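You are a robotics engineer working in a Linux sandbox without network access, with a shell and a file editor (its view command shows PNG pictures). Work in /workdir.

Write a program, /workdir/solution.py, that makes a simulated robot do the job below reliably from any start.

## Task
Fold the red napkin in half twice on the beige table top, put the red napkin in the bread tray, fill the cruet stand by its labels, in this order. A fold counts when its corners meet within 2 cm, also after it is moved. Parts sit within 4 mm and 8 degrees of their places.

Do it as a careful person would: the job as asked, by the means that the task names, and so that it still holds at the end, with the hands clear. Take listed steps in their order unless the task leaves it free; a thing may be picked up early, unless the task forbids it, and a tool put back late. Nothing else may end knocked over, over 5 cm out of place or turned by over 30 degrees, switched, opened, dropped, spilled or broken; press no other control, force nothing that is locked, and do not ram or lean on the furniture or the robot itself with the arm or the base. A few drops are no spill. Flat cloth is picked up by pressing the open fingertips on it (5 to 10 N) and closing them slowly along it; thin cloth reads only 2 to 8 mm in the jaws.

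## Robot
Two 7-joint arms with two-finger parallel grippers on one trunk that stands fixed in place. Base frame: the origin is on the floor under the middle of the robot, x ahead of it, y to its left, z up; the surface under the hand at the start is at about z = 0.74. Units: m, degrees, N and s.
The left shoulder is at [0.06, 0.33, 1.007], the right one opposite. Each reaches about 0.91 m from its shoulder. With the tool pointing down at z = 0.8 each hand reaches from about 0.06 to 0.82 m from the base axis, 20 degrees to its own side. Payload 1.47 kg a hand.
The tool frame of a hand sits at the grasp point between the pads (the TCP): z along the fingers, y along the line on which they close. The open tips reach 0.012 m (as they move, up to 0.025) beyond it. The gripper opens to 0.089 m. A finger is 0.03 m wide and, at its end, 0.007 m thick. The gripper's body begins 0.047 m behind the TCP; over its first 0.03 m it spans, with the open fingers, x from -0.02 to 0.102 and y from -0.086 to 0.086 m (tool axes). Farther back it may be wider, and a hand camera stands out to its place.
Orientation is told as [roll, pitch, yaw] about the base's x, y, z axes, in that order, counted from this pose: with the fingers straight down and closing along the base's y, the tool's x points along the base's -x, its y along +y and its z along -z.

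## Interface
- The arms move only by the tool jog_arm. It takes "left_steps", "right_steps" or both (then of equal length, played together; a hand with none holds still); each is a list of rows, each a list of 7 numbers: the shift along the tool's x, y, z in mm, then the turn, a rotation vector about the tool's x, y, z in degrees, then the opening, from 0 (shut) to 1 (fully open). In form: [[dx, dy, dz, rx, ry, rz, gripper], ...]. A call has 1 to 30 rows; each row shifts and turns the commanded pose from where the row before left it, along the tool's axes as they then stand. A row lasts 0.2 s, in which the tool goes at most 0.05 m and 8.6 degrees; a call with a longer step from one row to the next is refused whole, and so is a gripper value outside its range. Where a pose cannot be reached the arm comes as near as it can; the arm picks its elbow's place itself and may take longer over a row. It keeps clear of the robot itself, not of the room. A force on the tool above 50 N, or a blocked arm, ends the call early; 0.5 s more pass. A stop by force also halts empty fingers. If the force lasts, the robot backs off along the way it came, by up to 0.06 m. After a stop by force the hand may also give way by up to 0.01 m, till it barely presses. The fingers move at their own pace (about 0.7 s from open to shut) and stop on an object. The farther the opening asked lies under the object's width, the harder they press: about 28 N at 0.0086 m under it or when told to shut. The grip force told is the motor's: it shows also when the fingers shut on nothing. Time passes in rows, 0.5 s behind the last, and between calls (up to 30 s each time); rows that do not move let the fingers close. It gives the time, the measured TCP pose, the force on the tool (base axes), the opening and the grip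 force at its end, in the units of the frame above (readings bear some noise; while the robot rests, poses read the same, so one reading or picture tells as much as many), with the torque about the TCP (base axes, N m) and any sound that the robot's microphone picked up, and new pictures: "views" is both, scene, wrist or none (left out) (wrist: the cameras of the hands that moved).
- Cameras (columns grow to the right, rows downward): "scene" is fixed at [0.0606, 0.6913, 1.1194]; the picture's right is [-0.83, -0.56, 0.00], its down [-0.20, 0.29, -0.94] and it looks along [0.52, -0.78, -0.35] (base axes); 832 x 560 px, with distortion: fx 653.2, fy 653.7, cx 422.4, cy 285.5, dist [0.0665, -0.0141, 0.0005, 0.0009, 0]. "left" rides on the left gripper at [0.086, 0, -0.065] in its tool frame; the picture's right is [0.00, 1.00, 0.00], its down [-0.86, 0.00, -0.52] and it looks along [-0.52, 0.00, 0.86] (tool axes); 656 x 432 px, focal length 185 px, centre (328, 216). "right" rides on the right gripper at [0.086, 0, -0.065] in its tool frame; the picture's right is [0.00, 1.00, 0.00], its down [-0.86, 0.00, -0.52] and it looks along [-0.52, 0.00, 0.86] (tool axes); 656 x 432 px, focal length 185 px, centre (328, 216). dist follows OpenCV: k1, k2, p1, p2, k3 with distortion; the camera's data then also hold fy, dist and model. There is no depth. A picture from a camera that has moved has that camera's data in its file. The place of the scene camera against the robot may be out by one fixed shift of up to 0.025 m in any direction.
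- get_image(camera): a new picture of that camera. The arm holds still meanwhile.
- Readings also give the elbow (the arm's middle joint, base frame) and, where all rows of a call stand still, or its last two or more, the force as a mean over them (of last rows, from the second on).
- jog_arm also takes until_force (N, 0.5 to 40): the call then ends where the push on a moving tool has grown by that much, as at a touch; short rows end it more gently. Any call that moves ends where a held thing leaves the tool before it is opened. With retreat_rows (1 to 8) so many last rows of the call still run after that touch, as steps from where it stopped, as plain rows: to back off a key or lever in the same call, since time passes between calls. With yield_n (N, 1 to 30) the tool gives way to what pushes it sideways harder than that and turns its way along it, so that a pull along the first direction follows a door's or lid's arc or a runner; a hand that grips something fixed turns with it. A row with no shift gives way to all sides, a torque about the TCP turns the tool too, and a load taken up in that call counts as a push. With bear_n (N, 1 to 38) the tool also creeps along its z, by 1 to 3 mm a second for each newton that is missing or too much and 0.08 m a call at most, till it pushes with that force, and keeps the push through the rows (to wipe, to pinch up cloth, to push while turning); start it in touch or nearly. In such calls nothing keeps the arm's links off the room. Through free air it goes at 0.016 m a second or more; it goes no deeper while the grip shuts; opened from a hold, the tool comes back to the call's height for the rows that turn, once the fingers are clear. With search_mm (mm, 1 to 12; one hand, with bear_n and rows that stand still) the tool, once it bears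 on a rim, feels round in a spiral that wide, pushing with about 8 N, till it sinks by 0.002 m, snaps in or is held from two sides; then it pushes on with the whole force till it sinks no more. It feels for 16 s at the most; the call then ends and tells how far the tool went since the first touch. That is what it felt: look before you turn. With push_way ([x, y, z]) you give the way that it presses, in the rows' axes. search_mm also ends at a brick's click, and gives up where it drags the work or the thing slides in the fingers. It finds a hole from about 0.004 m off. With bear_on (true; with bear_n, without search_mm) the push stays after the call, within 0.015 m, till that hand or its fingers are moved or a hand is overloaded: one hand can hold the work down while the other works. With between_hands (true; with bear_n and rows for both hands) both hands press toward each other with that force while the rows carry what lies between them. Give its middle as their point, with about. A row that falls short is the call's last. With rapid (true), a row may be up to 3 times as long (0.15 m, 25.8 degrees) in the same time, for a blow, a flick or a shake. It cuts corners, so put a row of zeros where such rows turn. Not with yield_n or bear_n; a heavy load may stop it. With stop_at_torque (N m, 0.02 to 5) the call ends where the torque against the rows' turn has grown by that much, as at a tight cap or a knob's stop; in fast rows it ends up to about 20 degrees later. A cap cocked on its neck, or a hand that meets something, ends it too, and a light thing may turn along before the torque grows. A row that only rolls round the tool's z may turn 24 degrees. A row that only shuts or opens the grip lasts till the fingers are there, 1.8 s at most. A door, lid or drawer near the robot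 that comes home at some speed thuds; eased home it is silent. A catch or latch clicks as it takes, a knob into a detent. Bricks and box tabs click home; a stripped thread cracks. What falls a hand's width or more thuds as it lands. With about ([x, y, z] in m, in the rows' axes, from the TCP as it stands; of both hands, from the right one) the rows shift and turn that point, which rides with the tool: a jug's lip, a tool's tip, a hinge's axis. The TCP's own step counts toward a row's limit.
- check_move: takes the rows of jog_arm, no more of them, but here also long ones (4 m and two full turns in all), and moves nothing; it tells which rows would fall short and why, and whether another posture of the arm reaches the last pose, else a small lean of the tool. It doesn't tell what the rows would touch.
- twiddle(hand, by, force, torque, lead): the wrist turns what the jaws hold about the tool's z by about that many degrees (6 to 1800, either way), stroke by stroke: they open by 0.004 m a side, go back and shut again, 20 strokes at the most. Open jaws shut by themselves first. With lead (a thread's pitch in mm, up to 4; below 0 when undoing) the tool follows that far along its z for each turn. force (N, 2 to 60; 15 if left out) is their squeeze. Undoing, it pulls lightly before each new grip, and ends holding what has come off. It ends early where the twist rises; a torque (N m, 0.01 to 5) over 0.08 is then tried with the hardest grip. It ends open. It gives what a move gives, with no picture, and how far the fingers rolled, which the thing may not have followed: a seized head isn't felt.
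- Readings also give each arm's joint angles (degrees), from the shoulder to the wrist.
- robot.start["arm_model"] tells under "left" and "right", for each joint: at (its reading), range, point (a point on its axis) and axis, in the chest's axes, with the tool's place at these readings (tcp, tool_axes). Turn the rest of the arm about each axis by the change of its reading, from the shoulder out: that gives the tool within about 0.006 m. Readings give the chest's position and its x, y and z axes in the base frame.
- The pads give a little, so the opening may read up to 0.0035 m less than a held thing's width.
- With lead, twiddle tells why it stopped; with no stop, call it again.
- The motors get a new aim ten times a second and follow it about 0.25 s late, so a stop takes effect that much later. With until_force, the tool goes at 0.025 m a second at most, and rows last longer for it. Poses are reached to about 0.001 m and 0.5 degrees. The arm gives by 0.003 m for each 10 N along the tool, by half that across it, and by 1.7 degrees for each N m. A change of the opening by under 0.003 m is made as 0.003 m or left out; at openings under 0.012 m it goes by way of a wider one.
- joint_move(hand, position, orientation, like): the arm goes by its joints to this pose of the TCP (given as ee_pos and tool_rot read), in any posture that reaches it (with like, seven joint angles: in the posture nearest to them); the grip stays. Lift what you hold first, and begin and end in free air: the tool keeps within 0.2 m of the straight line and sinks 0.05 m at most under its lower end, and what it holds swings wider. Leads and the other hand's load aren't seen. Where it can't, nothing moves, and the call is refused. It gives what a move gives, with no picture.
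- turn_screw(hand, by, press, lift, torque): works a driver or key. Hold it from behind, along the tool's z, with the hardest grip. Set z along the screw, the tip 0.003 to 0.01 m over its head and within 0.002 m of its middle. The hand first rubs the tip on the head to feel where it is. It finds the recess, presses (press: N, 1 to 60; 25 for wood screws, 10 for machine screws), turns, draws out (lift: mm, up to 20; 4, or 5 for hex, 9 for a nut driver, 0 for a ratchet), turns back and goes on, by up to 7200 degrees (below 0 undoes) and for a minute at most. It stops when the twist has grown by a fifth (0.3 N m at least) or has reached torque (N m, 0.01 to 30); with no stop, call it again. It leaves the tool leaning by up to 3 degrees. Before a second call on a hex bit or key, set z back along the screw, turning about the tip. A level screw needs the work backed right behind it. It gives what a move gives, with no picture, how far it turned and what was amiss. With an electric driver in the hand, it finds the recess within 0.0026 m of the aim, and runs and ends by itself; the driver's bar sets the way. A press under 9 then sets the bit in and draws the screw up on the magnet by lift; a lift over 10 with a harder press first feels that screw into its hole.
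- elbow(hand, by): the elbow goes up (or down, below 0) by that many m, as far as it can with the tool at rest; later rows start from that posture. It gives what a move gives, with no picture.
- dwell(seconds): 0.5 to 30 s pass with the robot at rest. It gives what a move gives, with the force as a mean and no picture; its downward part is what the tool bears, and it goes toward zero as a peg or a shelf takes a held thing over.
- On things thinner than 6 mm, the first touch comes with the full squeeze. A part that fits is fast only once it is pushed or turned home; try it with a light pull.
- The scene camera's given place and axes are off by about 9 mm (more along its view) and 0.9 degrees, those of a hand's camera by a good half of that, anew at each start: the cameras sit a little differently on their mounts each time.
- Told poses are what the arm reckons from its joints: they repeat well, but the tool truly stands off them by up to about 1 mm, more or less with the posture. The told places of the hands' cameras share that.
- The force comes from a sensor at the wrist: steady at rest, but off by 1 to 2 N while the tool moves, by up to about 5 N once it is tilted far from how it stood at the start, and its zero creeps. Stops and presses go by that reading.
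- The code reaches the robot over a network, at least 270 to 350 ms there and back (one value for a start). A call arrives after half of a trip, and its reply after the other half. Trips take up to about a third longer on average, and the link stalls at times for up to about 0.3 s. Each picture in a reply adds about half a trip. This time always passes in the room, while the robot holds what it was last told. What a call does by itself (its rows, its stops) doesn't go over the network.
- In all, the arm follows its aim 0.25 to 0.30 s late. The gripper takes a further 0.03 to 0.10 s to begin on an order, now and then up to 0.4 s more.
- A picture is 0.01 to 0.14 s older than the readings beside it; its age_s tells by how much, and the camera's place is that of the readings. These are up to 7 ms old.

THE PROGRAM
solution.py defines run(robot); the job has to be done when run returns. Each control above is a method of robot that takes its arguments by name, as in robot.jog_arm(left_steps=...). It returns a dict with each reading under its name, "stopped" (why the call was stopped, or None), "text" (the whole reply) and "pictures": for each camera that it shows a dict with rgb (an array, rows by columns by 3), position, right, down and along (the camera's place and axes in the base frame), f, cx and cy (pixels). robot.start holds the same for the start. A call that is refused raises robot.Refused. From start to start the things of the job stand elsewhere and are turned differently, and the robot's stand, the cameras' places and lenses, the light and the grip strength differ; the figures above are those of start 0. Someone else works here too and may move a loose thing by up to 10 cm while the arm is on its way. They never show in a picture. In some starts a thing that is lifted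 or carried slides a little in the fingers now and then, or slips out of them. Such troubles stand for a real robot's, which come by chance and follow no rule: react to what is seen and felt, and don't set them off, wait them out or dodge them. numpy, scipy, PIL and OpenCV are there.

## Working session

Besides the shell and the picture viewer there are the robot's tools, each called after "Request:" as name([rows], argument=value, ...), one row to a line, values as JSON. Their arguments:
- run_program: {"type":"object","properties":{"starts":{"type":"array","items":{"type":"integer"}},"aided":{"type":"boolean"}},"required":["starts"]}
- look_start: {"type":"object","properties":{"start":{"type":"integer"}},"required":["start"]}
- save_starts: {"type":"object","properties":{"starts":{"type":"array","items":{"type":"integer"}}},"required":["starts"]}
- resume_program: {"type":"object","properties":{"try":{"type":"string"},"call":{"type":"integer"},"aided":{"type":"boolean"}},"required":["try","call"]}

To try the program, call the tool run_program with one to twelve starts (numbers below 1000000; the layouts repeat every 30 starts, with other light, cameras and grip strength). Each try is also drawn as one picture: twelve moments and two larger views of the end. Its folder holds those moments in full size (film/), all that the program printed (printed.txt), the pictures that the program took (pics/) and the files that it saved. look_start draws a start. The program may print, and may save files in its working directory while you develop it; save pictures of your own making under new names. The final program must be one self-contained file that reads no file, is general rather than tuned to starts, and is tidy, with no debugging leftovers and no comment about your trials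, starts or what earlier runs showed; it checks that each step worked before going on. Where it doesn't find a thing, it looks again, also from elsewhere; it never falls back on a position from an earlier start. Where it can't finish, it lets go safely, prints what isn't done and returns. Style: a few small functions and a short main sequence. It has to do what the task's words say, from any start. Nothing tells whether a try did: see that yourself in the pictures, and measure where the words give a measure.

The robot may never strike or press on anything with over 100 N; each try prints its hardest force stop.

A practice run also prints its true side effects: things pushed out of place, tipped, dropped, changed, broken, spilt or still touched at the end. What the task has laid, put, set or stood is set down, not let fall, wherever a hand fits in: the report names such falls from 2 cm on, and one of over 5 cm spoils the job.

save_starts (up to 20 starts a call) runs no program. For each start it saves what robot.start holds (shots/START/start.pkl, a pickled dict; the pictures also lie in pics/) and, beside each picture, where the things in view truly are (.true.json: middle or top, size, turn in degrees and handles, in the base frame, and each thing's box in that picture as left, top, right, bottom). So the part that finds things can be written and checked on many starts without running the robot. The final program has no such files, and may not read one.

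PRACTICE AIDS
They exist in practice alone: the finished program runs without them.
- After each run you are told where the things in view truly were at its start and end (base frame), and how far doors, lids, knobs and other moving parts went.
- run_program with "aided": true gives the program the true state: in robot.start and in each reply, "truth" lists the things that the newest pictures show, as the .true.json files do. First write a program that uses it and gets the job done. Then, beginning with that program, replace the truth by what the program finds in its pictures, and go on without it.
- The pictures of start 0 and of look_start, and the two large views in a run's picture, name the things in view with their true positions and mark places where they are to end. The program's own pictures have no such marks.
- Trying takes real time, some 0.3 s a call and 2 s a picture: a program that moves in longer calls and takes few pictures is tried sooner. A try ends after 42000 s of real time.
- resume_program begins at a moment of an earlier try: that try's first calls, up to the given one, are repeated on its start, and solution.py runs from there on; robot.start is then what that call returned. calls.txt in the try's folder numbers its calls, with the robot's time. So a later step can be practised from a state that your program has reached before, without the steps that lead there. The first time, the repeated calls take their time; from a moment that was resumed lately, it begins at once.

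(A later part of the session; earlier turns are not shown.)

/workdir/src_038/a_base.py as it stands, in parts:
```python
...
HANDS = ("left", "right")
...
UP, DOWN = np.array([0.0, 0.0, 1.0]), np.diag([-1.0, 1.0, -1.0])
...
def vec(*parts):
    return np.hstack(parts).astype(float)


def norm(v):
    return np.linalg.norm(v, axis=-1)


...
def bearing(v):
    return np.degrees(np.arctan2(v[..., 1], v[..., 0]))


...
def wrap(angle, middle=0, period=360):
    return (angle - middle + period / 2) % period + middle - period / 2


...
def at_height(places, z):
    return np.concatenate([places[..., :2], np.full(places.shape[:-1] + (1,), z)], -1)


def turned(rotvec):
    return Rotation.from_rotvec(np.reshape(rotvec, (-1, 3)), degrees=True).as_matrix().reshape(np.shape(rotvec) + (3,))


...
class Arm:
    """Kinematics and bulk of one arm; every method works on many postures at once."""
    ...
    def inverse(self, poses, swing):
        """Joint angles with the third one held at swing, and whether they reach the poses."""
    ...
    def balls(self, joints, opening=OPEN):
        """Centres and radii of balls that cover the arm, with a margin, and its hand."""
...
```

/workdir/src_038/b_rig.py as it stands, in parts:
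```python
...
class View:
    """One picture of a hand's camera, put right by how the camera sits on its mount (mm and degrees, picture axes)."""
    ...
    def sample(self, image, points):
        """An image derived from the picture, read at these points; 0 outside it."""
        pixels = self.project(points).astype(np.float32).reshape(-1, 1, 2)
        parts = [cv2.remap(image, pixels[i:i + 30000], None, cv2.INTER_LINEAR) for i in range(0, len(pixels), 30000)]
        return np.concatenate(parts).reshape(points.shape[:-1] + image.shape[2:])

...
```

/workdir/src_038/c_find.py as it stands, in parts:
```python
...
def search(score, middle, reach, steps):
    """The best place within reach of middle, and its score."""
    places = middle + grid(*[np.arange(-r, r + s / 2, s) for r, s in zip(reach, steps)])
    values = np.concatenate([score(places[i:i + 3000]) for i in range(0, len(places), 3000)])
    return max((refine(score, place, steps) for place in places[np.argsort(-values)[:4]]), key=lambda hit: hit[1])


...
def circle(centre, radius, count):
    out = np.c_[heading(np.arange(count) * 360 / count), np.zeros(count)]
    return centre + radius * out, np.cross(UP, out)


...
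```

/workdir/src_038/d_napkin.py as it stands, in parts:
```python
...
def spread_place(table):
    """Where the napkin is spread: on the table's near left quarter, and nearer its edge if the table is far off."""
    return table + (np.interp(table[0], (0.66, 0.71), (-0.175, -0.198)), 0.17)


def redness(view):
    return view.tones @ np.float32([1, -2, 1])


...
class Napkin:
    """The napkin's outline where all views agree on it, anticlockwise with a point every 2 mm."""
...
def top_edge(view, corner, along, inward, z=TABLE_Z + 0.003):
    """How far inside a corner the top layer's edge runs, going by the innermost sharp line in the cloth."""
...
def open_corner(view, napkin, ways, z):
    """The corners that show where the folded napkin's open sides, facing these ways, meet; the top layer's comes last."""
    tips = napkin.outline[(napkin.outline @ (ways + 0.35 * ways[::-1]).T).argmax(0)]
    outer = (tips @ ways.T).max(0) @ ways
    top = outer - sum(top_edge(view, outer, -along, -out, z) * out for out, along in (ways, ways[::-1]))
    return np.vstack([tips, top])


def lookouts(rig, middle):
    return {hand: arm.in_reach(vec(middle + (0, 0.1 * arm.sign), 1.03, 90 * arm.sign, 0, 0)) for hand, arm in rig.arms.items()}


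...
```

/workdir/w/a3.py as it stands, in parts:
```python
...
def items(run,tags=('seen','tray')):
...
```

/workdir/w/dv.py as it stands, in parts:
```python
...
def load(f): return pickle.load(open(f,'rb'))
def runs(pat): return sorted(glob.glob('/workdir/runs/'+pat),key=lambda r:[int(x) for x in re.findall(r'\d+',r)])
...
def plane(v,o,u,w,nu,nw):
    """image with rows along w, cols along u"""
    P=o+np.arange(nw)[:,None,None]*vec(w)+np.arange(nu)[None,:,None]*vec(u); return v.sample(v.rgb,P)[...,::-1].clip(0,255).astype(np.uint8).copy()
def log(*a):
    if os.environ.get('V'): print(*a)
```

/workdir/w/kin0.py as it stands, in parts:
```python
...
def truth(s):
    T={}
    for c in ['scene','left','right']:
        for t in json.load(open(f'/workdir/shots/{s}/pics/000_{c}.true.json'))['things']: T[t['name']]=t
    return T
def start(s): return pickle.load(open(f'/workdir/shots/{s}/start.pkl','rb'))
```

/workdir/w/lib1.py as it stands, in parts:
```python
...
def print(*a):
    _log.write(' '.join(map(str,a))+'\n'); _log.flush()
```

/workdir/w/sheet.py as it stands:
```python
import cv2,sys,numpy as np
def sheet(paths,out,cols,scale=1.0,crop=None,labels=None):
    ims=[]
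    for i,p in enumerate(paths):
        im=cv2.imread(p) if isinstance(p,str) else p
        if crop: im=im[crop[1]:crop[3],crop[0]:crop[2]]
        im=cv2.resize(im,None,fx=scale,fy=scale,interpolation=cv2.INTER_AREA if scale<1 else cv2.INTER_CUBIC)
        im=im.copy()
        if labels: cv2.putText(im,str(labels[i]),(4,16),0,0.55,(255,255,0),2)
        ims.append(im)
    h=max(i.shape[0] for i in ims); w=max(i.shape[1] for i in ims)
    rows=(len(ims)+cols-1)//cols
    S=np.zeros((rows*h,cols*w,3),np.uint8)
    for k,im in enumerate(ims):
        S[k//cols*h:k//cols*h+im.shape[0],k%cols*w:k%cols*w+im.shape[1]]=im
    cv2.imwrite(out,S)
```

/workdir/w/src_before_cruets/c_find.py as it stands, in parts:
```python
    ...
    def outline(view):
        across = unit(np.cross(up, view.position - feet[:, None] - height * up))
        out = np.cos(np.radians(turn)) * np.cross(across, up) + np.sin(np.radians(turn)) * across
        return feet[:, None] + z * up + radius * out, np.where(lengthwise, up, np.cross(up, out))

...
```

```bash
cd /workdir; cat > w/a13.py <<'E'
exec(open('w/dv.py').read())
st=load(sorted(glob.glob('shots/*/start.pkl'))[0]); arms={h:Arm(st,h) for h in HANDS}
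P=[];E=[]
for d in runs('03[5-9]_*'):
    L=open(d+'/log.txt').read().split('\n')
    for i,l in enumerate(L):
        if l.startswith('pair') and '[' in l:
            p=[list(map(float,x.split())) for x in re.findall(r'\[(.*?)\]',l)]
            n=L[i+1]; P.append(p); E.append((d[-12:],'B' if 'blocked' in n or 'limit at' in n else 'S' if n.startswith('SHORT') else ''))
P=np.array(P)
def gap(P):
    B=[]
    for k,h in enumerate(HANDS):
        q,ok=arms[h].inverse(P[:,k],0); c,r=arms[h].balls(q,.04); B.append(c)
    return (norm(B[0][:,:,None]-B[1][:,None])-r[:,None]-r)
G=gap(P); g=G.min((1,2))
seen=set()
for i in np.argsort(g)[:400]:
    key=(E[i][0],round(g[i],2))
    if key in seen or (g[i]>-.01 and not E[i][1]): continue
    seen.add(key); print(E[i],round(g[i],3),np.unravel_index(G[i].argmin(),G[i].shape)[0],np.unravel_index(G[i].argmin(),G[i].shape)[1],P[i,0,[0,1,3]],P[i,1,[0,1,3]])
print(np.percentile(g,[1,2,5,10,20,50]), [(E[i],round(g[i],3)) for i in range(len(g)) if E[i][1] and g[i]>np.sort(g)[400]])
E
python3 w/a13.py | cut -c1-600 | tail -48
```

```text
('038_start841', '') -0.026 9 9 [ 0.56  0.04 -0.24] [ 0.37  0.04 -0.24]
('037_start823', '') -0.025 9 9 [0.51 0.29 8.87] [0.3  0.25 8.87]
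('036_start785', '') -0.025 8 9 [  0.71   0.13 -22.43] [0.43 0.16 5.04]
('039_start875', '') -0.025 9 9 [ 0.61 -0.02 -3.01] [ 0.43 -0.01 -3.01]
('037_start839', '') -0.025 9 9 [0.47 0.04 1.47] [0.26 0.04 1.47]
('039_start883', '') -0.024 9 9 [0.51 0.06 1.86] [0.3  0.06 1.86]
('038_start862', '') -0.024 9 9 [ 0.6   0.19 14.19] [0.39 0.18 6.44]
('035_start754', '') -0.024 8 9 [  0.66   0.19 -16.85] [0.4  0.22 4.79]
('036_start782', '') -0.023 8 9 [ 0.61  0.21 -6.64] [  0.36   0.26 -35.43]
('037_start836', '') -0.023 9 9 [ 0.57  0.26 18.16] [ 0.39  0.21 13.86]
('035_start765', '') -0.022 8 9 [  0.67   0.23 -17.28] [  0.39   0.27 -53.18]
('038_start856', '') -0.022 9 9 [  0.55   0.17 -53.28] [  0.3    0.22 -33.27]
('036_start783', '') -0.022 9 9 [ 0.58  0.3  29.82] [  0.37   0.27 -86.7 ]
('035_start750', '') -0.021 8 9 [  0.65   0.13 -25.96] [ 0.41  0.16 12.4 ]
('036_start780', '') -0.021 9 9 [ 0.58  0.26 27.54] [  0.35   0.26 -42.53]
('035_start761', '') -0.02 9 9 [ 0.55  0.18 -3.04] [ 0.31  0.19 -3.04]
('037_start810', '') -0.019 8 9 [0.62 0.12 4.49] [  0.36   0.17 -24.78]
('039_start881', '') -0.019 9 9 [ 0.53  0.21 71.41] [  0.35   0.16 -34.2 ]
('035_start772', '') -0.018 9 9 [ 0.65  0.22 12.88] [ 0.47  0.18 12.88]
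('037_start832', '') -0.018 9 10 [ 0.57  0.27 41.94] [ 0.44  0.16 41.94]
('035_start763', '') -0.017 9 9 [ 0.52  0.29 11.22] [ 0.3   0.25 11.22]
('039_start873', '') -0.017 8 9 [0.66 0.22 7.1 ] [   0.37    0.27 -102.93]
('039_start884', '') -0.017 9 9 [0.43 0.08 7.57] [0.25 0.05 7.57]
('037_start827', '') -0.016 8 9 [  0.7    0.24 -23.43] [  0.41   0.25 -21.66]
('039_start871', '') -0.015 9 10 [ 0.52  0.11 24.71] [ 0.36  0.04 24.71]
('037_start825', '') -0.015 9 10 [ 0.55  0.24 54.15] [ 0.46  0.11 54.15]
('036_start793', '') -0.015 9 9 [ 0.51  0.03 -4.52] [ 0.26  0.06 -4.52]
('037_start811', '') -0.015 10 10 [  0.54   0.21 108.22] [  0.58   0.1  -71.78]
('037_start833', '') -0.015 9 9 [0.52 0.06 7.03] [0.33 0.04 7.03]
('035_start751', '') -0.013 9 10 [ 0.53  0.13 26.53] [ 0.37  0.05 26.53]
('035_start750', '') -0.013 9 9 [0.63 0.01 5.56] [ 0.45 -0.    5.56]
('035_start773', '') -0.013 8 9 [  0.61   0.16 -13.28] [  0.33   0.21 -41.65]
('038_start856', '') -0.012 9 9 [ 0.49  0.07 -2.54] [ 0.25  0.07 -2.54]
('037_start812', '') -0.012 9 10 [ 0.48  0.24 19.52] [ 0.33  0.14 74.48]
('039_start872', '') -0.012 8 9 [ 0.59  0.27 35.98] [  0.34   0.28 -33.66]
('036_start807', '') -0.012 9 10 [ 0.44  0.25 49.25] [ 0.33  0.12 29.47]
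('039_start885', '') -0.012 9 10 [ 0.51  0.2  38.85] [ 0.37  0.09 38.85]
('037_start839', '') -0.012 10 10 [ 0.49  0.15 90.75] [  0.49   0.03 -89.25]
('035_start765', '') -0.011 8 9 [ 0.65  0.31 46.35] [  0.41   0.28 -23.43]
('039_start870', '') -0.011 9 10 [  0.51   0.14 -18.04] [  0.38   0.03 -64.23]
('039_start888', '') -0.011 10 10 [  0.47   0.2  121.22] [  0.52   0.09 -62.58]
('038_start865', '') -0.011 8 9 [ 0.6   0.21 -6.93] [ 0.33  0.24 -6.93]
('038_start853', '') -0.011 9 9 [ 0.5   0.03 -2.24] [ 0.26  0.04 -2.24]
('035_start764', '') -0.01 9 9 [  0.56   0.18 -17.44] [  0.3    0.22 -40.95]
('036_start798', '') -0.01 8 9 [ 0.61  0.12 -8.43] [  0.36   0.15 -14.49]
('039_start885', 'B') -0.001 8 9 [  0.6    0.06 -10.52] [  0.31   0.11 169.48]
('037_start832', 'S') 0.005 9 10 [ 0.37  0.42 88.48] [  0.37   0.24 -91.52]
[-0.031 -0.024 -0.012 -0.001  0.02   0.078] [(('036_start802', 'S'), np.float64(0.091)), (('037_start832', 'S'), np.float64(0.092)), (('037_start832', 'S'), np.float64(0.117))]
```

```bash
cd /workdir; cat > w/a14.py <<'E'
exec(open('w/dv.py').read())
st=load(sorted(glob.glob('shots/*/start.pkl'))[0]); arms={h:Arm(st,h) for h in HANDS}
class R: arms=arms
P=[];E=[];S=[]
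for d in runs('03[5-9]_*'):
    L=open(d+'/log.txt').read().split('\n'); T=vec(list(map(float,re.findall(r'\[(.*?)\]',[l for l in L if l.startswith('TABLE')][0])[0].split())))
    lo=lookouts(R,spread_place(T))
    for i,l in enumerate(L):
        if l.startswith('pair') and '[' in l:
            p=[list(map(float,x.split())) for x in re.findall(r'\[(.*?)\]',l)]
            n=L[i+1]; P.append(p); S.append([lo[h] for h in HANDS]); rest=[]
            for x in L[i+1:]:
                if x.startswith('ROUND'): break
                rest.append(x)
            rest=' '.join(rest)
            E.append((d[-12:],'B' if 'blocked' in n or 'limit at' in n else 'S' if n.startswith('SHORT') else '','E' if 'ELBOW' in rest else '', 'H' if 'HELD' in rest or 'blocked' in rest else ''))
P=np.array(P);S=np.array(S)
def gap(P):
    B=[]
    for k,h in enumerate(HANDS):
        q,ok=arms[h].inverse(P[:,k],0); c,r=arms[h].balls(q,.04); B.append(c)
    return (norm(B[0][:,:,None]-B[1][:,None])-r[:,None]-r).min((1,2))
g=np.array([gap(S+f*(P+(0,0,.08,0,0,0)-S)) for f in (.25,.5,.65,.8,1)]); m=g.min(0); e=np.array([x[2]=='E' for x in E])
for lo,hi in zip([-1,-.04,-.03,-.02,-.01,0,.01,.03],[-.04,-.03,-.02,-.01,0,.01,.03,1]):
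    k=(m>=lo)&(m<hi); print(lo,hi,k.sum(),'elbow',e[k].sum(),'B',sum(E[i][1]=='B' for i in np.flatnonzero(k)),'H',sum(E[i][3]=='H' for i in np.flatnonzero(k)))
seen=set()
for i in range(len(E)):
    if (E[i][1]=='B' or E[i][3]) and (E[i][0],E[i][1]) not in seen: seen.add(E[i][:2]); print(E[i],g[:,i],P[i,0,[0,1,3]],P[i,1,[0,1,3]])
print('elbow cases'); 
for i in np.flatnonzero(e&(m>.0))[:30]: print(E[i][0],round(m[i],3),P[i,0,[0,1,3]],P[i,1,[0,1,3]])
E
python3 w/a14.py | cut -c1-200
```

```text
-1 -0.04 21 elbow 6 B 0 H 0
-0.04 -0.03 27 elbow 0 B 0 H 0
-0.03 -0.02 76 elbow 6 B 29 H 31
-0.02 -0.01 184 elbow 35 B 0 H 5
-0.01 0 73 elbow 10 B 0 H 2
0 0.01 63 elbow 3 B 0 H 0
0.01 0.03 109 elbow 3 B 0 H 0
0.03 1 916 elbow 21 B 0 H 2
('036_start784', '', 'E', 'H') [ 0.001 -0.013  0.004  0.014  0.024] [ 0.63  0.02 -0.4 ] [  0.33   0.03 179.6 ]
('036_start786', '', 'E', 'H') [ 0.011 -0.011  0.001  0.021  0.034] [ 0.64 -0.02 -0.91] [  0.35  -0.02 179.09]
('036_start791', '', 'E', 'H') [ 0.014 -0.009  0.001  0.027  0.047] [ 0.58 -0.02  1.27] [  0.29  -0.02 181.27]
('036_start798', '', 'E', 'H') [0.081 0.096 0.106 0.117 0.131] [ 0.57  0.27 90.18] [ 0.57 -0.03 90.18]
('036_start807', '', 'E', 'H') [ 0.003 -0.013  0.001  0.018  0.029] [ 0.61  0.03 -1.23] [  0.32   0.03 178.77]
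('038_start862', '', 'E', 'H') [ 0.001 -0.021 -0.023 -0.025 -0.019] [ 0.59  0.35 62.87] [ 0.45  0.34 59.5 ]
('038_start864', '', 'E', 'H') [ 0.011 -0.009  0.002  0.022  0.036] [ 0.65 -0.01  1.3 ] [  0.36  -0.02 181.3 ]
('038_start865', '', 'E', 'H') [0.079 0.093 0.102 0.111 0.123] [ 0.58  0.24 89.25] [ 0.57 -0.05 89.25]
('039_start872', '', 'E', 'H') [-0.004 -0.012  0.007  0.014  0.015] [ 0.58  0.11 -0.61] [  0.28   0.11 179.39]
('039_start874', '', '', 'H') [ 0.013 -0.019 -0.029 -0.029 -0.029] [0.54 0.05 3.61] [0.37 0.04 3.61]
('039_start885', 'B', '', 'H') [-0.011 -0.021 -0.014 -0.012 -0.016] [  0.6    0.06 -10.35] [  0.31   0.11 169.65]
elbow cases
035_start754 0.071 [ 0.38  0.3  90.56] [  0.38   0.   -89.44]
035_start761 0.08 [ 0.55  0.27 93.63] [ 0.57 -0.02 93.63]
035_start762 0.077 [ 0.36  0.28 90.35] [  0.36  -0.01 -89.65]
035_start763 0.025 [ 0.5   0.19 33.23] [ 0.27  0.03 33.23]
035_start763 0.004 [ 0.5   0.18 34.28] [ 0.32  0.06 34.28]
036_start780 0.077 [ 0.34  0.25 91.62] [  0.35  -0.01 -88.38]
036_start780 0.078 [ 0.62  0.27 90.05] [ 0.62 -0.03 90.05]
036_start782 0.057 [ 0.56  0.37 92.66] [ 0.57  0.08 92.66]
036_start786 0.075 [ 0.38  0.24 89.32] [  0.38  -0.02 -90.68]
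036_start791 0.08 [ 0.57  0.26 88.7 ] [ 0.56 -0.04 88.7 ]
036_start793 0.002 [ 0.54  0.05 10.14] [ 0.25 -0.   10.14]
036_start798 0.081 [ 0.57  0.27 89.5 ] [ 0.57 -0.03 89.5 ]
036_start798 0.081 [ 0.57  0.27 90.18] [ 0.57 -0.03 90.18]
037_start815 0.029 [  0.4    0.25 -21.1 ] [  0.63   0.16 -21.1 ]
037_start821 0.078 [ 0.56  0.26 92.3 ] [ 0.57 -0.02 92.3 ]
037_start821 0.084 [ 0.29  0.26 89.74] [ 0.29 -0.03 89.74]
037_start823 0.073 [ 0.5   0.32 93.98] [ 0.52  0.02 93.98]
037_start823 0.072 [ 0.51  0.32 92.04] [ 0.52  0.02 92.04]
038_start846 0.078 [ 0.62  0.27 89.91] [ 0.62 -0.03 89.91]
038_start853 0.069 [ 0.53  0.31 91.47] [  0.53   0.02 -88.53]
038_start864 0.039 [  0.39   0.26 -22.27] [  0.64   0.16 -22.27]
038_start865 0.079 [ 0.58  0.24 89.25] [ 0.57 -0.05 89.25]
039_start872 0.05 [ 0.57  0.35 91.76] [  0.57   0.1  -88.24]
039_start883 0.001 [ 0.51  0.06 11.1 ] [ 0.25  0.   11.1 ]
039_start883 0.066 [ 0.5   0.31 89.97] [  0.5    0.04 -90.03]
039_start883 0.072 [ 0.52  0.31 90.07] [ 0.52  0.01 90.07]
039_start888 0.029 [ 0.53  0.11 33.14] [ 0.31 -0.04 33.14]
```

```bash
cd /workdir; cat w/a3.py; cat w/sheet.py; grep -h -m1 -A1 'ROOM' runs/039_start87[013]/log.txt | cut -c1-200; grep -h -E 'END|-done (left|right)' runs/031_start66[2-9]/log.txt | grep wall | head -12 | cut -c1-50
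```

```text
exec(open('w/dv.py').read())
def arrs(l): return [np.array(eval(m)) for m in re.findall(r'\[\[.*?\]\]',l)]
def items(run,tags=('seen','tray')):
  for d in sorted(glob.glob(f'runs/{run}_*')):
    L=open(d+'/log.txt').read().split('\n'); P=sorted(glob.glob(d+'/shot_*inspect.pkl'),key=lambda f:int(f.split('shot_')[1].split('_')[0])); k=-1; prev=''
    for i,l in enumerate(L):
        if l.startswith('GAP'):
            k+=1; tag=L[i+1].split()[1]; c=arrs(L[i+1])[0]
            v=view_of(P[k]); C=np.array(v.truth['red napkin']['own_corners'])
            lab=eval([m for m in L[:i] if m.startswith('LAB')][-1][4:]); C=C[lab]
            A=np.r_[C[:,:2],np.array(v.truth['red napkin']['corners'])[:,:2]]; B=np.r_[c[:,:2],arrs(L[i+1])[1][:,:2]]/1000
            u,_,w=np.linalg.svd(np.linalg.lstsq(A,B,rcond=None)[0]); ways=(u@w).T
            first=not L[i-1].startswith('ST ironB') and not L[i-1].startswith('ST tA3')
            yield dict(v=v,C=C,ways=ways,tag=tag,first=first,seen=int(l.split()[1]),true=int(L[i+1].split()[2]),name=v.name[:7])
if __name__=='__main__':
  ims=[];lab=[]
  for it in items(sys.argv[1]):
    if not it['first'] or it['tag']!=sys.argv[2] or it['true']>70: continue
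    v,C,W=it['v'],it['C'],it['ways']; z=.743+.004*(it['tag']=='tray'); o=(C[:,:2]@W.T).max(0)@W+.02*W.sum(0); px=.0004
    im=plane(v,vec(o,z),vec(-px*W[0],0),vec(-px*W[1],0),300,300)
    im=(255*(im/255.)**.8).astype(np.uint8)
    for c,col in zip(C,[(255,255,255),(0,255,255),(0,255,0),(255,128,0)]):
        p=v.position+(c-v.position)*(z-v.position[2])/(c[2]-v.position[2]); q=((o-p[:2])@W.T/px).astype(int); cv2.circle(im,tuple(map(int,q)),5,col,1)
    ims.append(im); lab.append(f"{it['name']} t{it['true']} s{it['seen']}")
  sheet(ims,'w/a.jpg',6,1,labels=lab)
import cv2,sys,numpy as np
def sheet(paths,out,cols,scale=1.0,crop=None,labels=None):
    ims=[]
    for i,p in enumerate(paths):
        im=cv2.imread(p) if isinstance(p,str) else p
        if crop: im=im[crop[1]:crop[3],crop[0]:crop[2]]
        im=cv2.resize(im,None,fx=scale,fy=scale,interpolation=cv2.INTER_AREA if scale<1 else cv2.INTER_CUBIC)
        im=im.copy()
        if labels: cv2.putText(im,str(labels[i]),(4,16),0,0.55,(255,255,0),2)
        ims.append(im)
    h=max(i.shape[0] for i in ims); w=max(i.shape[1] for i in ims)
    rows=(len(ims)+cols-1)//cols
    S=np.zeros((rows*h,cols*w,3),np.uint8)
    for k,im in enumerate(ims):
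        S[k//cols*h:k//cols*h+im.shape[0],k%cols*w:k%cols*w+im.shape[1]]=im
    cv2.imwrite(out,S)
ROOM t 56.0
ROUND 0 call 32 area 0.173 [0.192 0.078 0.16  0.11 ] [0.014 0.018 0.008 0.023] t 64.7 wall 81
--
ROOM t 77.4
ROUND 0 call 43 area 0.208 [0.086 0.17  0.121 0.239] [0.017 0.016 0.003 0.006] t 86.0 wall 98
--
ROOM t 80.7
ROUND 0 call 44 area 0.178 [0.066 0.157 0.116 0.219] [0.015 0.026 0.013 0.001] t 88.9 wall 103
#58 t99.9 wall342 salt-done left [  0.667   0.184 
#58 t99.9 wall342 salt-done right [  0.141  -0.283
#71 t124.5 wall437 pepper-done left [  0.67    0.1
#71 t124.5 wall437 pepper-done right [  0.141  -0.
#84 t149.2 wall525 herbs-done left [  0.669  -0.02
#84 t149.2 wall525 herbs-done right [  0.141  -0.2
#97 t175.5 wall623 oil-done left [  0.67    0.084 
#97 t175.5 wall623 oil-done right [  0.141  -0.283
#113 t217.1 wall836 vinegar-done left [ 0.28   0.4
#113 t217.1 wall836 vinegar-done right [ 0.731 -0.
#140 t282.7 wall1080 vinegar-done left [ 0.28   0.
#140 t282.7 wall1080 vinegar-done right [ 0.732 -0
```

```bash
cd /workdir; cat > w/a15.py <<'E'
src=open('w/a3.py').read(); exec(src[:src.index('if __name__')])
import pickle
out=[]
for r in ('037','038','039'):
    try:
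        for it in items(r):
            v=it['v']; it['tray']=it['C'][:,2].min()>.7435; it['run']=r
            k=dict(rgb=v.rgb.astype(np.uint8),position=v.position,axes=v.axes,focal=v.focal,middle=v.middle,clear=v.clear>.5,mid=vec(v.truth['red napkin']['centre'][:2]))
            it['v']=k; out.append(it)
    except Exception as e: print(r,repr(e))
pickle.dump(out,open('w/insp.pkl','wb')); print(len(out),sum(i['tray'] for i in out))
E
python3 w/a15.py; cat > w/iv.py <<'E'
exec(open('w/dv.py').read())
def mkview(k):
    v=View(dict(right=k['axes'][:,0],down=k['axes'][:,1],along=k['axes'][:,2],position=k['position'],f=k['focal'],cx=k['middle'][0]+.5,cy=k['middle'][1]+.5,rgb=k['rgb'])); v.clear=k['clear'].astype(np.float32); return v
IT=load('w/insp.pkl')
def show(its,extra=None,cols=6,n=280,px=.00035):
    ims=[];lab=[]
    for it in its:
        v,C,W=mkview(it['v']),it['C'],it['ways']; z=.743+.004*it['tray']; o=(C[:,:2]@W.T).max(0)@W+.014*W.sum(0)
        im=plane(v,vec(o,z),vec(-px*W[0],0),vec(-px*W[1],0),n,n).astype(float)
        m=np.median(im[n//2:,n//2:],(0,1)); im=np.clip((im-m)*2.2+(70,70,170),0,255).astype(np.uint8)
        for c,col in zip(C,[(255,255,255),(0,255,255),(0,255,0),(255,128,0)]):
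            p=v.position+(c-v.position)*(z-v.position[2])/(c[2]-v.position[2]); q=((o-p[:2])@W.T/px).astype(int); cv2.circle(im,tuple(map(int,q)),5,col,1)
        est=extra(v,it,z) if extra else open_corner(v,Napkin([v],it['v']['mid'],z),W,z)
        for p in est: cv2.drawMarker(im,tuple(map(int,(o-p)@W.T/px)),(0,0,0),cv2.MARKER_CROSS,9)
        ims.append(im); lab.append(f"{it['name']} t{it['true']} s{round(1000*norm(est[:,None]-est).max())}")
    sheet(ims,'w/a.jpg',cols,1,labels=lab)
E
cat > w/a16.py <<'E'
exec(open('w/iv.py').read())
sel=[];last=None
for it in IT:
    key=(it['run'],it['name'][:3],it['tray'])
    if key!=last and it['tray'] and it['true']<45: sel.append(it)
    last=key
print(len(sel)); show(sel[-24:])
E
python3 w/a16.py
```

```text
214 103
35
```

View /workdir/w/a.jpg

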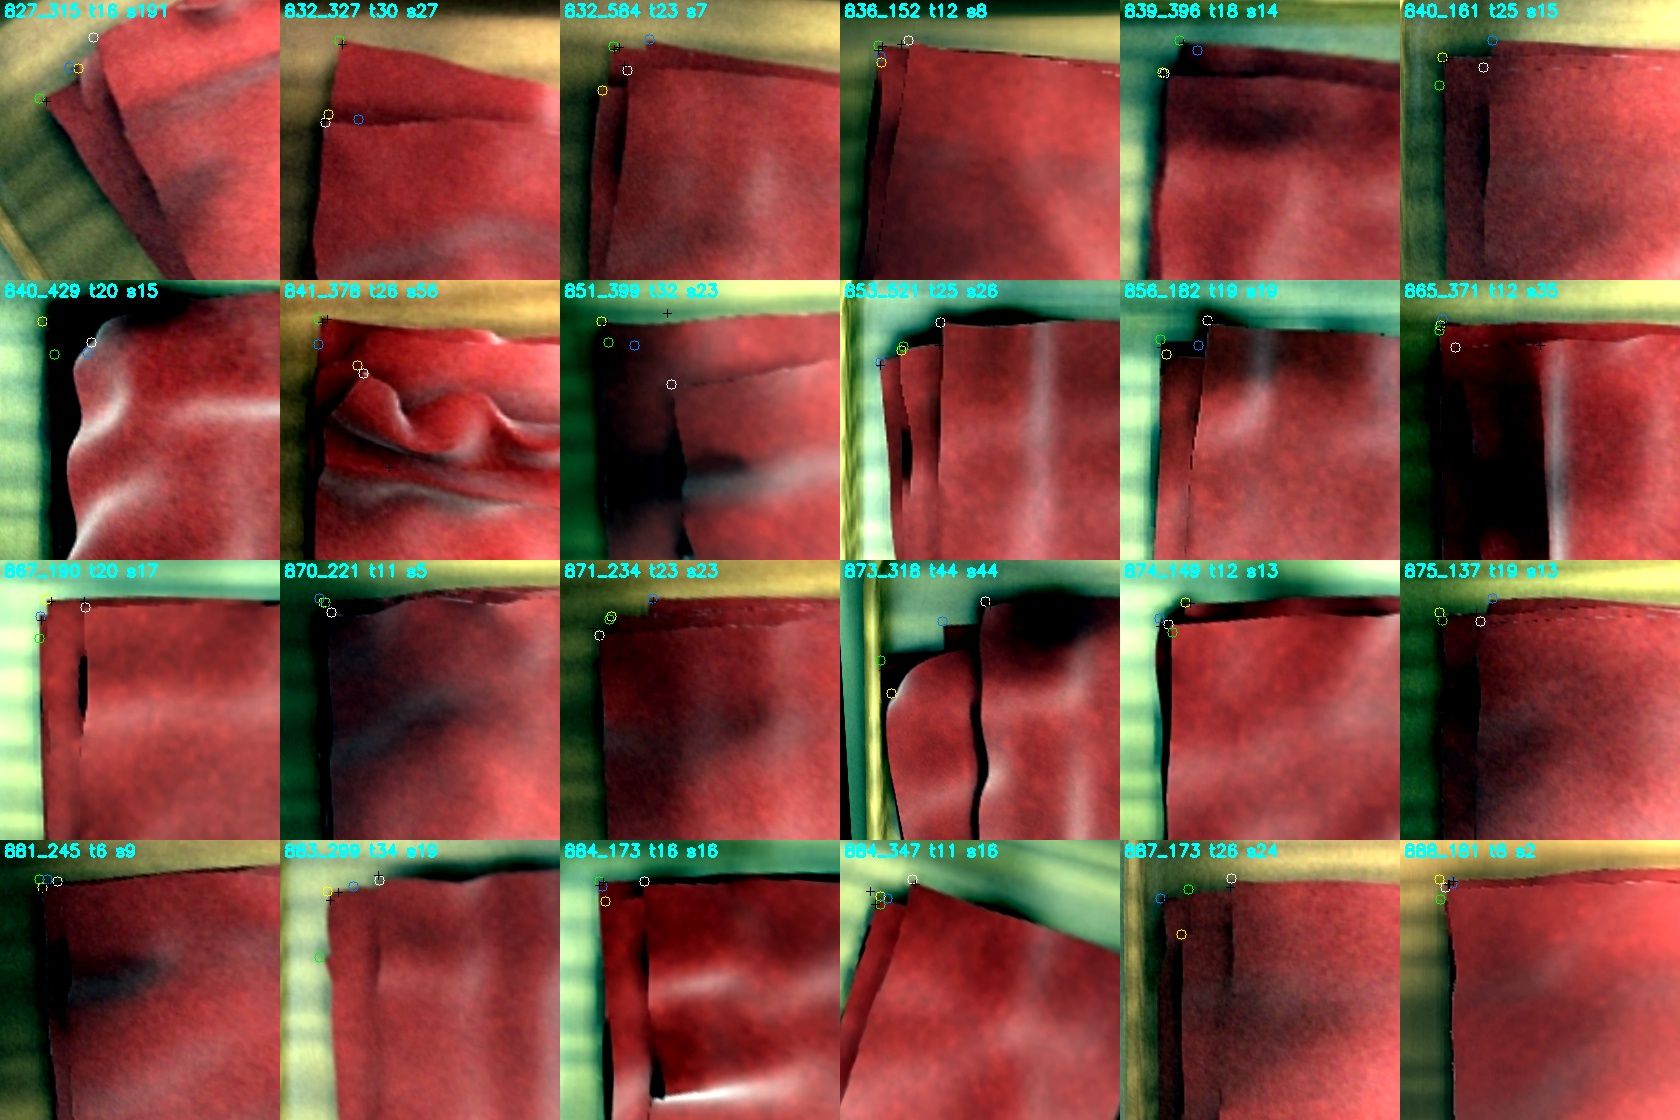

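```bash
cd /workdir; cat > w/a17.py <<'E'
exec(open('w/iv.py').read())
D=[]
for it in IT:
    if it['true']>60: continue
    v=mkview(it['v']); z=.743+.004*it['tray']; n=Napkin([v],it['v']['mid'],z); W=it['ways']
    turn=wrap(cv2.minAreaRect(np.float32(1000*n.outline))[2]-bearing(W[0]),0,90)
    D.append((it,v,n,z,turn))
def oc(v,n,W,z,k):
    tips=n.outline[(n.outline@(W+k*W[::-1]).T).argmax(0)]; outer=(tips@W.T).max(0)@W
    top=outer-sum(top_edge(v,outer,-a,-o,z)*o for o,a in (W,W[::-1])); return np.vstack([tips,top])
T=np.array([d[0]['true'] for d in D]); tr=np.array([d[0]['tray'] for d in D])
print(len(T),(T<=20).sum(),tr.sum(),(T[tr]<=20).sum())
for rot in (0,1):
  for k in (.35,.2,.1):
    G=[]
    for it,v,n,z,turn in D:
        W=it['ways']@turned(rot*turn*UP)[:2,:2].T; c=oc(v,n,W,z,k); G.append(1000*norm(c[:,None]-c).max())
    G=np.array(G); print(rot,k,' | '.join(f"{th}: tray {((G<th)&(T<=20)&tr).sum()}/{((G<th)&tr).sum()} tab {((G<th)&(T<=20)&~tr).sum()}/{((G<th)&~tr).sum()}" for th in (12,15,17,19)))
E
python3 w/a17.py
```

```text
201 80 101 50
0 0.35 12: tray 17/26 tab 23/51 | 15: tray 26/39 tab 25/58 | 17: tray 33/50 tab 26/62 | 19: tray 33/53 tab 26/63
0 0.2 12: tray 14/16 tab 17/39 | 15: tray 19/22 tab 22/47 | 17: tray 25/29 tab 24/51 | 19: tray 25/33 tab 24/52
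0 0.1 12: tray 4/4 tab 9/30 | 15: tray 5/6 tab 11/35 | 17: tray 8/10 tab 15/41 | 19: tray 11/14 tab 16/42
1 0.35 12: tray 24/38 tab 23/53 | 15: tray 32/48 tab 25/59 | 17: tray 37/60 tab 26/62 | 19: tray 38/64 tab 26/64
1 0.2 12: tray 21/26 tab 16/42 | 15: tray 25/32 tab 21/49 | 17: tray 31/41 tab 23/53 | 19: tray 34/49 tab 24/56
1 0.1 12: tray 9/12 tab 13/35 | 15: tray 15/18 tab 14/39 | 17: tray 18/21 tab 18/43 | 19: tray 23/29 tab 21/48
```

```bash
cd /workdir; cat > w/a18.py <<'E'
exec(open('w/iv.py').read())
def steps(view,corner,along,inward,z,jump,win):
    run,insets=np.arange(-.004,.046,.0005),np.arange(-.015,.035,.0002)
    red=view.sample(redness(view),at_height(corner+run[:,None,None]*along+insets[:,None]*inward,z))
    edge=insets[0]+.0002*(1-np.clip((red-.1)/.3,0,1)).sum(1)
    rise=edge[:-win]-edge[win:]; rise=rise-np.median(rise[30:])
    k=np.flatnonzero((rise>jump)&(edge[win:]<.03))
    if not len(k): return corner
    i=k[-1]+win//2; return corner+run[i]*along+edge[k[-1]+win]*inward
def oc(v,n,W,z,jump=.0012,win=6):
    tips=n.outline[(n.outline@(W+.35*W[::-1]).T).argmax(0)]; outer=(tips@W.T).max(0)@W
    top=outer-sum(top_edge(v,outer,-a,-o,z)*o for o,a in (W,W[::-1]))
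    return np.vstack([[steps(v,outer,-a,-o,z,jump,win) for o,a in (W,W[::-1])],top])
if __name__=='__main__':
  D=[]
  for it in IT:
    if it['true']>60: continue
    v=mkview(it['v']); z=.743+.004*it['tray']; n=Napkin([v],it['v']['mid'],z); W=it['ways']
    turn=wrap(cv2.minAreaRect(np.float32(1000*n.outline))[2]-bearing(W[0]),0,90)
    D.append((it,v,n,z,turn))
  T=np.array([d[0]['true'] for d in D]); tr=np.array([d[0]['tray'] for d in D])
  for rot in (1,):
   for jump,win in ((.0007,6),(.001,6),(.0015,6),(.001,10),(.0015,10),(.002,10)):
    G=[]
    for it,v,n,z,turn in D:
        W=it['ways']@turned(rot*turn*UP)[:2,:2].T; c=oc(v,n,W,z,jump,win); G.append(1000*norm(c[:,None]-c).max())
    G=np.array(G); print(jump,win,' | '.join(f"{th}: tray {((G<th)&(T<=20)&tr).sum()}/{((G<th)&tr).sum()} tab {((G<th)&(T<=20)&~tr).sum()}/{((G<th)&~tr).sum()}" for th in (15,17,19,21)))
E
python3 w/a18.py
```

```text
0.0007 6 15: tray 14/22 tab 21/46 | 17: tray 21/30 tab 24/50 | 19: tray 25/36 tab 26/56 | 21: tray 29/41 tab 26/58
0.001 6 15: tray 20/31 tab 22/47 | 17: tray 26/38 tab 24/52 | 19: tray 30/45 tab 26/57 | 21: tray 35/53 tab 26/59
0.0015 6 15: tray 23/36 tab 23/51 | 17: tray 31/45 tab 24/54 | 19: tray 32/50 tab 26/59 | 21: tray 38/59 tab 26/61
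0.001 10 15: tray 15/24 tab 21/46 | 17: tray 22/31 tab 23/49 | 19: tray 25/37 tab 26/54 | 21: tray 29/41 tab 26/58
0.0015 10 15: tray 22/34 tab 21/46 | 17: tray 30/43 tab 24/52 | 19: tray 33/50 tab 26/57 | 21: tray 36/54 tab 26/60
0.002 10 15: tray 27/40 tab 22/48 | 17: tray 33/47 tab 24/52 | 19: tray 34/52 tab 26/58 | 21: tray 38/58 tab 26/60
```

```bash
cd /workdir; cat > w/a19.py <<'E'
__name__='x'; exec(open('w/a18.py').read())
def oc0(v,n,W,z,k):
    tips=n.outline[(n.outline@(W+k*W[::-1]).T).argmax(0)]; outer=(tips@W.T).max(0)@W
    top=outer-sum(top_edge(v,outer,-a,-o,z)*o for o,a in (W,W[::-1])); return np.vstack([tips,top])
last=None; g=lambda c:round(1000*norm(c[:,None]-c).max())
for it in IT:
    key=(it['run'],it['name'][:3],it['tray']); new=key!=last; last=key
    if not new or it['true']>45 or not it['tray']: continue
    v=mkview(it['v']); z=.743+.004*it['tray']; n=Napkin([v],it['v']['mid'],z); W0=it['ways']
    turn=wrap(cv2.minAreaRect(np.float32(1000*n.outline))[2]-bearing(W0[0]),0,90); W=W0@turned(turn*UP)[:2,:2].T
    r=1000*(it['C'][:,:2]@W.T); r=(r-r.max(0)).round().astype(int)
    print(it['name'],f"true {it['true']:2} turn {turn:4.0f}",[g(oc0(v,n,w,z,k)) for w,k in ((W0,.35),(W0,.2),(W,.35),(W,.2))],[g(oc(v,n,W,z,j,w)) for j,w in((.001,6),(.0015,10))],*r[:,0],'|',*r[:,1])
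E
python3 w/a19.py | sort -k3 -n
```

```text
881_245 true  6 turn   -3 [9, 9, 8, 8] [8, 8] -6 -1 0 -3 | 0 -2 0 -1
888_181 true  8 turn   -2 [2, 6, 2, 4] [2, 4] -2 0 0 -5 | -3 0 -7 -2
870_221 true 11 turn   -1 [5, 9, 5, 9] [5, 6] -3 -1 -2 0 | -2 0 -1 0
884_347 true 11 turn  -19 [16, 170, 16, 16] [15, 16] -9 0 -1 -3 | 0 -9 -12 -10
836_152 true 12 turn    6 [8, 8, 10, 10] [13, 13] -10 -1 0 -1 | 0 -9 -3 -7
865_371 true 12 turn   -1 [35, 36, 35, 36] [36, 36] -5 0 0 -1 | -9 -2 -4 0
874_149 true 12 turn    1 [13, 13, 12, 18] [13, 16] -2 -8 -4 0 | -7 0 -11 -7
825_329 true 15 turn   42 [184, 186, 3, 4] [4, 4] -7 0 -1 -16 | -12 -15 0 -3
823_255 true 16 turn    2 [14, 14, 14, 14] [15, 15] -6 0 -2 -4 | -14 0 -4 0
827_315 true 16 turn  -33 [191, 193, 19, 32] [30, 31] -25 -14 0 -15 | 0 -5 -8 -4
884_173 true 16 turn    2 [16, 16, 15, 15] [16, 16] -15 -2 0 -1 | 0 -7 0 -2
815_379 true 17 turn   23 [139, 184, 10, 11] [11, 11] -11 0 -15 -16 | -1 0 -7 -7
825_150 true 18 turn   -1 [14, 15, 14, 15] [13, 14] -1 0 0 -10 | -15 -7 -11 0
839_396 true 18 turn   -4 [14, 21, 14, 17] [14, 15] 0 -1 -7 -13 | -12 -12 0 -3
856_182 true 19 turn   -2 [19, 19, 19, 19] [20, 21] -14 -2 0 -14 | 0 -12 -7 -9
875_137 true 19 turn   -3 [13, 22, 12, 22] [20, 21] -14 0 -1 -19 | -7 -4 -7 0
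840_429 true 20 turn    1 [15, 20, 10, 11] [54, 55] -9 0 -3 -15 | -3 0 -10 -11
867_190 true 20 turn   -0 [17, 17, 17, 17] [17, 17] -15 -3 0 0 | -2 0 -14 -6
812_203 true 21 turn    1 [17, 17, 17, 17] [18, 18] -19 -4 -2 0 | -9 -19 0 -2
815_141 true 21 turn    2 [4, 6, 3, 5] [10, 10] -2 0 -8 -12 | 0 -9 -20 -18
832_584 true 23 turn    4 [7, 19, 6, 17] [25, 26] -9 0 -4 -17 | -11 -17 -3 0
871_234 true 23 turn    3 [23, 26, 23, 26] [24, 25] 0 -4 -3 -18 | -14 -7 -8 0
827_170 true 25 turn    2 [20, 20, 21, 21] [23, 23] 0 -3 -3 -12 | -20 -7 0 0
840_161 true 25 turn   -1 [15, 20, 14, 20] [20, 21] -15 -1 0 -18 | -9 -6 -16 0
853_521 true 25 turn    4 [26, 28, 26, 28] [27, 28] -21 -7 -9 0 | 0 -9 -8 -13
841_378 true 26 turn    2 [56, 56, 56, 56] [57, 56] -8 -13 0 0 | -13 -15 0 -9
887_173 true 26 turn    2 [24, 27, 25, 27] [27, 28] -25 -8 -10 0 | 0 -19 -4 -8
811_396 true 27 turn    5 [14, 26, 16, 26] [24, 25] -20 0 -5 -18 | 0 -7 -21 -12
832_327 true 30 turn   10 [27, 31, 25, 25] [29, 26] 0 -2 -2 -14 | -28 -25 0 -26
821_139 true 32 turn    3 [32, 32, 31, 32] [32, 32] -31 -15 -24 0 | -2 0 -25 -5
851_399 true 32 turn   -3 [23, 23, 23, 23] [23, 23] -23 0 -2 -12 | -23 0 -8 -10
810_346 true 34 turn    5 [34, 36, 34, 34] [36, 37] -16 -8 -1 0 | 0 -23 -30 -28
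883_299 true 34 turn    5 [19, 26, 19, 21] [35, 23] -23 -5 0 -14 | 0 -3 -26 -2
821_266 true 38 turn   14 [38, 138, 40, 40] [44, 43] -5 0 -2 -21 | -4 0 0 -2
873_318 true 44 turn    4 [44, 49, 44, 49] [44, 44] -37 -3 0 -23 | 0 -25 -18 -7
```

```bash
cd /workdir; cat > w/a20.py <<'E'
import re,glob
out=[]
for d in sorted(glob.glob('runs/03[6-9]_*')):
    L=open(d+'/log.txt').read().split('\n')
    for i,l in enumerate(L):
        if l.startswith('ST free'):
            j=max(k for k in range(i) if L[k].startswith('MID')); hand=L[j].split()[1]
            w=lambda tag:{x.split()[4]:float(x.split()[-1])*1e4 for x in L[j:i] if f' {tag} ' in x and x.startswith('#')}
            p=w('pinched'); lop=[x for x in L[j:i] if x.startswith('LOPS')]
            c=eval(re.search(r'\[\[.*?\]\]',l)[0]); o='left' if hand=='right' else 'right'
            out.append((int(l.split()[2]),d[5:8]+d[-3:],hand[0],round(p[hand]),round(p[o]),lop[0][9:] if lop else '',int(c[0][1]-c[1][1]),any('left the tool' in x for x in L[j:i])))
for o in sorted(out): print(*o)
E
python3 w/a20.py | column -c 200
```

```text
bash: column: command not found
Exception ignored on flushing sys.stdout:
BrokenPipeError: [Errno 32] Broken pipe
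```

```bash
cd /workdir; python3 w/a20.py | sed 's/False//' | paste - - - | cut -c1-170
```

```text
14 037823 r 29 32 2 -6 -5 	14 039881 l 31 31 -4 1 -16 -2 	15 038856 r 36 20 -5 0 -19 10 
16 039870 l 27 27 -2 3 -20 -1 	17 039884 r 48 33 0 9 -12 4 	18 037810 l 32 32 7 -12 15 
18 039874 r 33 53 -2 -2 -6 -10 	19 039884 r 27 27 -6 1 -3 9 	20 037812 r 31 19 5 16 4 
20 037836 l 24 28 7 -2 3 	21 037815 l 25 20 -7 4 1 	21 037825 r 23 31 8 -2 -9 
23 038865 l 53 32 -1 2 -18 -5 	24 037815 r 27 27 -10 1 -5 	24 037821 r 35 19 1 1 -3 
24 038864 r 27 27 4 -6 -20 18 	24 039888 l 24 27 -3 -2 -20 -3 	25 038846 l 28 25 4 10 -14 -3 
26 038840 l 24 27 -5 4 -19 -9 	26 039875 l 36 29 -2 2 -14 -12 	26 039887 l 28 25 3 8 -7 16 
27 037815 r 25 95 -3 -10 8 	28 039871 l 24 27 15 -13 -20 14 	29 037839 r 24 21 -10 16 -1 
30 037827 l 23 27 14 -26 17 	31 037811 l 32 20 1 -1 8 	31 037821 r 32 29 4 -7 4 
32 037832 l 21 25 6 -7 2 	32 038840 r 41 27 -5 8 -14 4 	32 038867 r 32 32 7 -10 -6 -2 
33 037810 l 29 24 25 -15 1 	33 037827 r 32 21 3 22 -16 	34 037827 l 23 23 -1 -4 -1 
35 039883 r 21 21 -14 0 -12 4 	38 037832 l 21 29 -12 24 -6 	40 037811 r 32 24 -6 4 2 
40 037825 l 31 21 0 5 3 	43 037832 l 29 25 7 30 -4 	49 038851 l 25 28 -6 -4 -20 -12 
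50 039871 l 21 21 6 0 -20 -18 	50 039873 r 29 29 9 -1 -20 12 	56 037839 r 21 24 22 11 -7 
56 038862 l 33 44 4 5 -8 50 	99 038841 l 35 27 0 -1 -20 21 	103 037811 l 104 27 -3 2 95 
105 038853 r 31 28 3 -4 -6 7 	127 038842 r 24 32 9 -10 -14 112 	138 037832 l 21 25 5 8 74 
141 038855 l 66 23 12 6 -14 108 	194 038865 l 27 24 16 -1 -20 149 	239 037821 l 24 19 12 -9 33 
```

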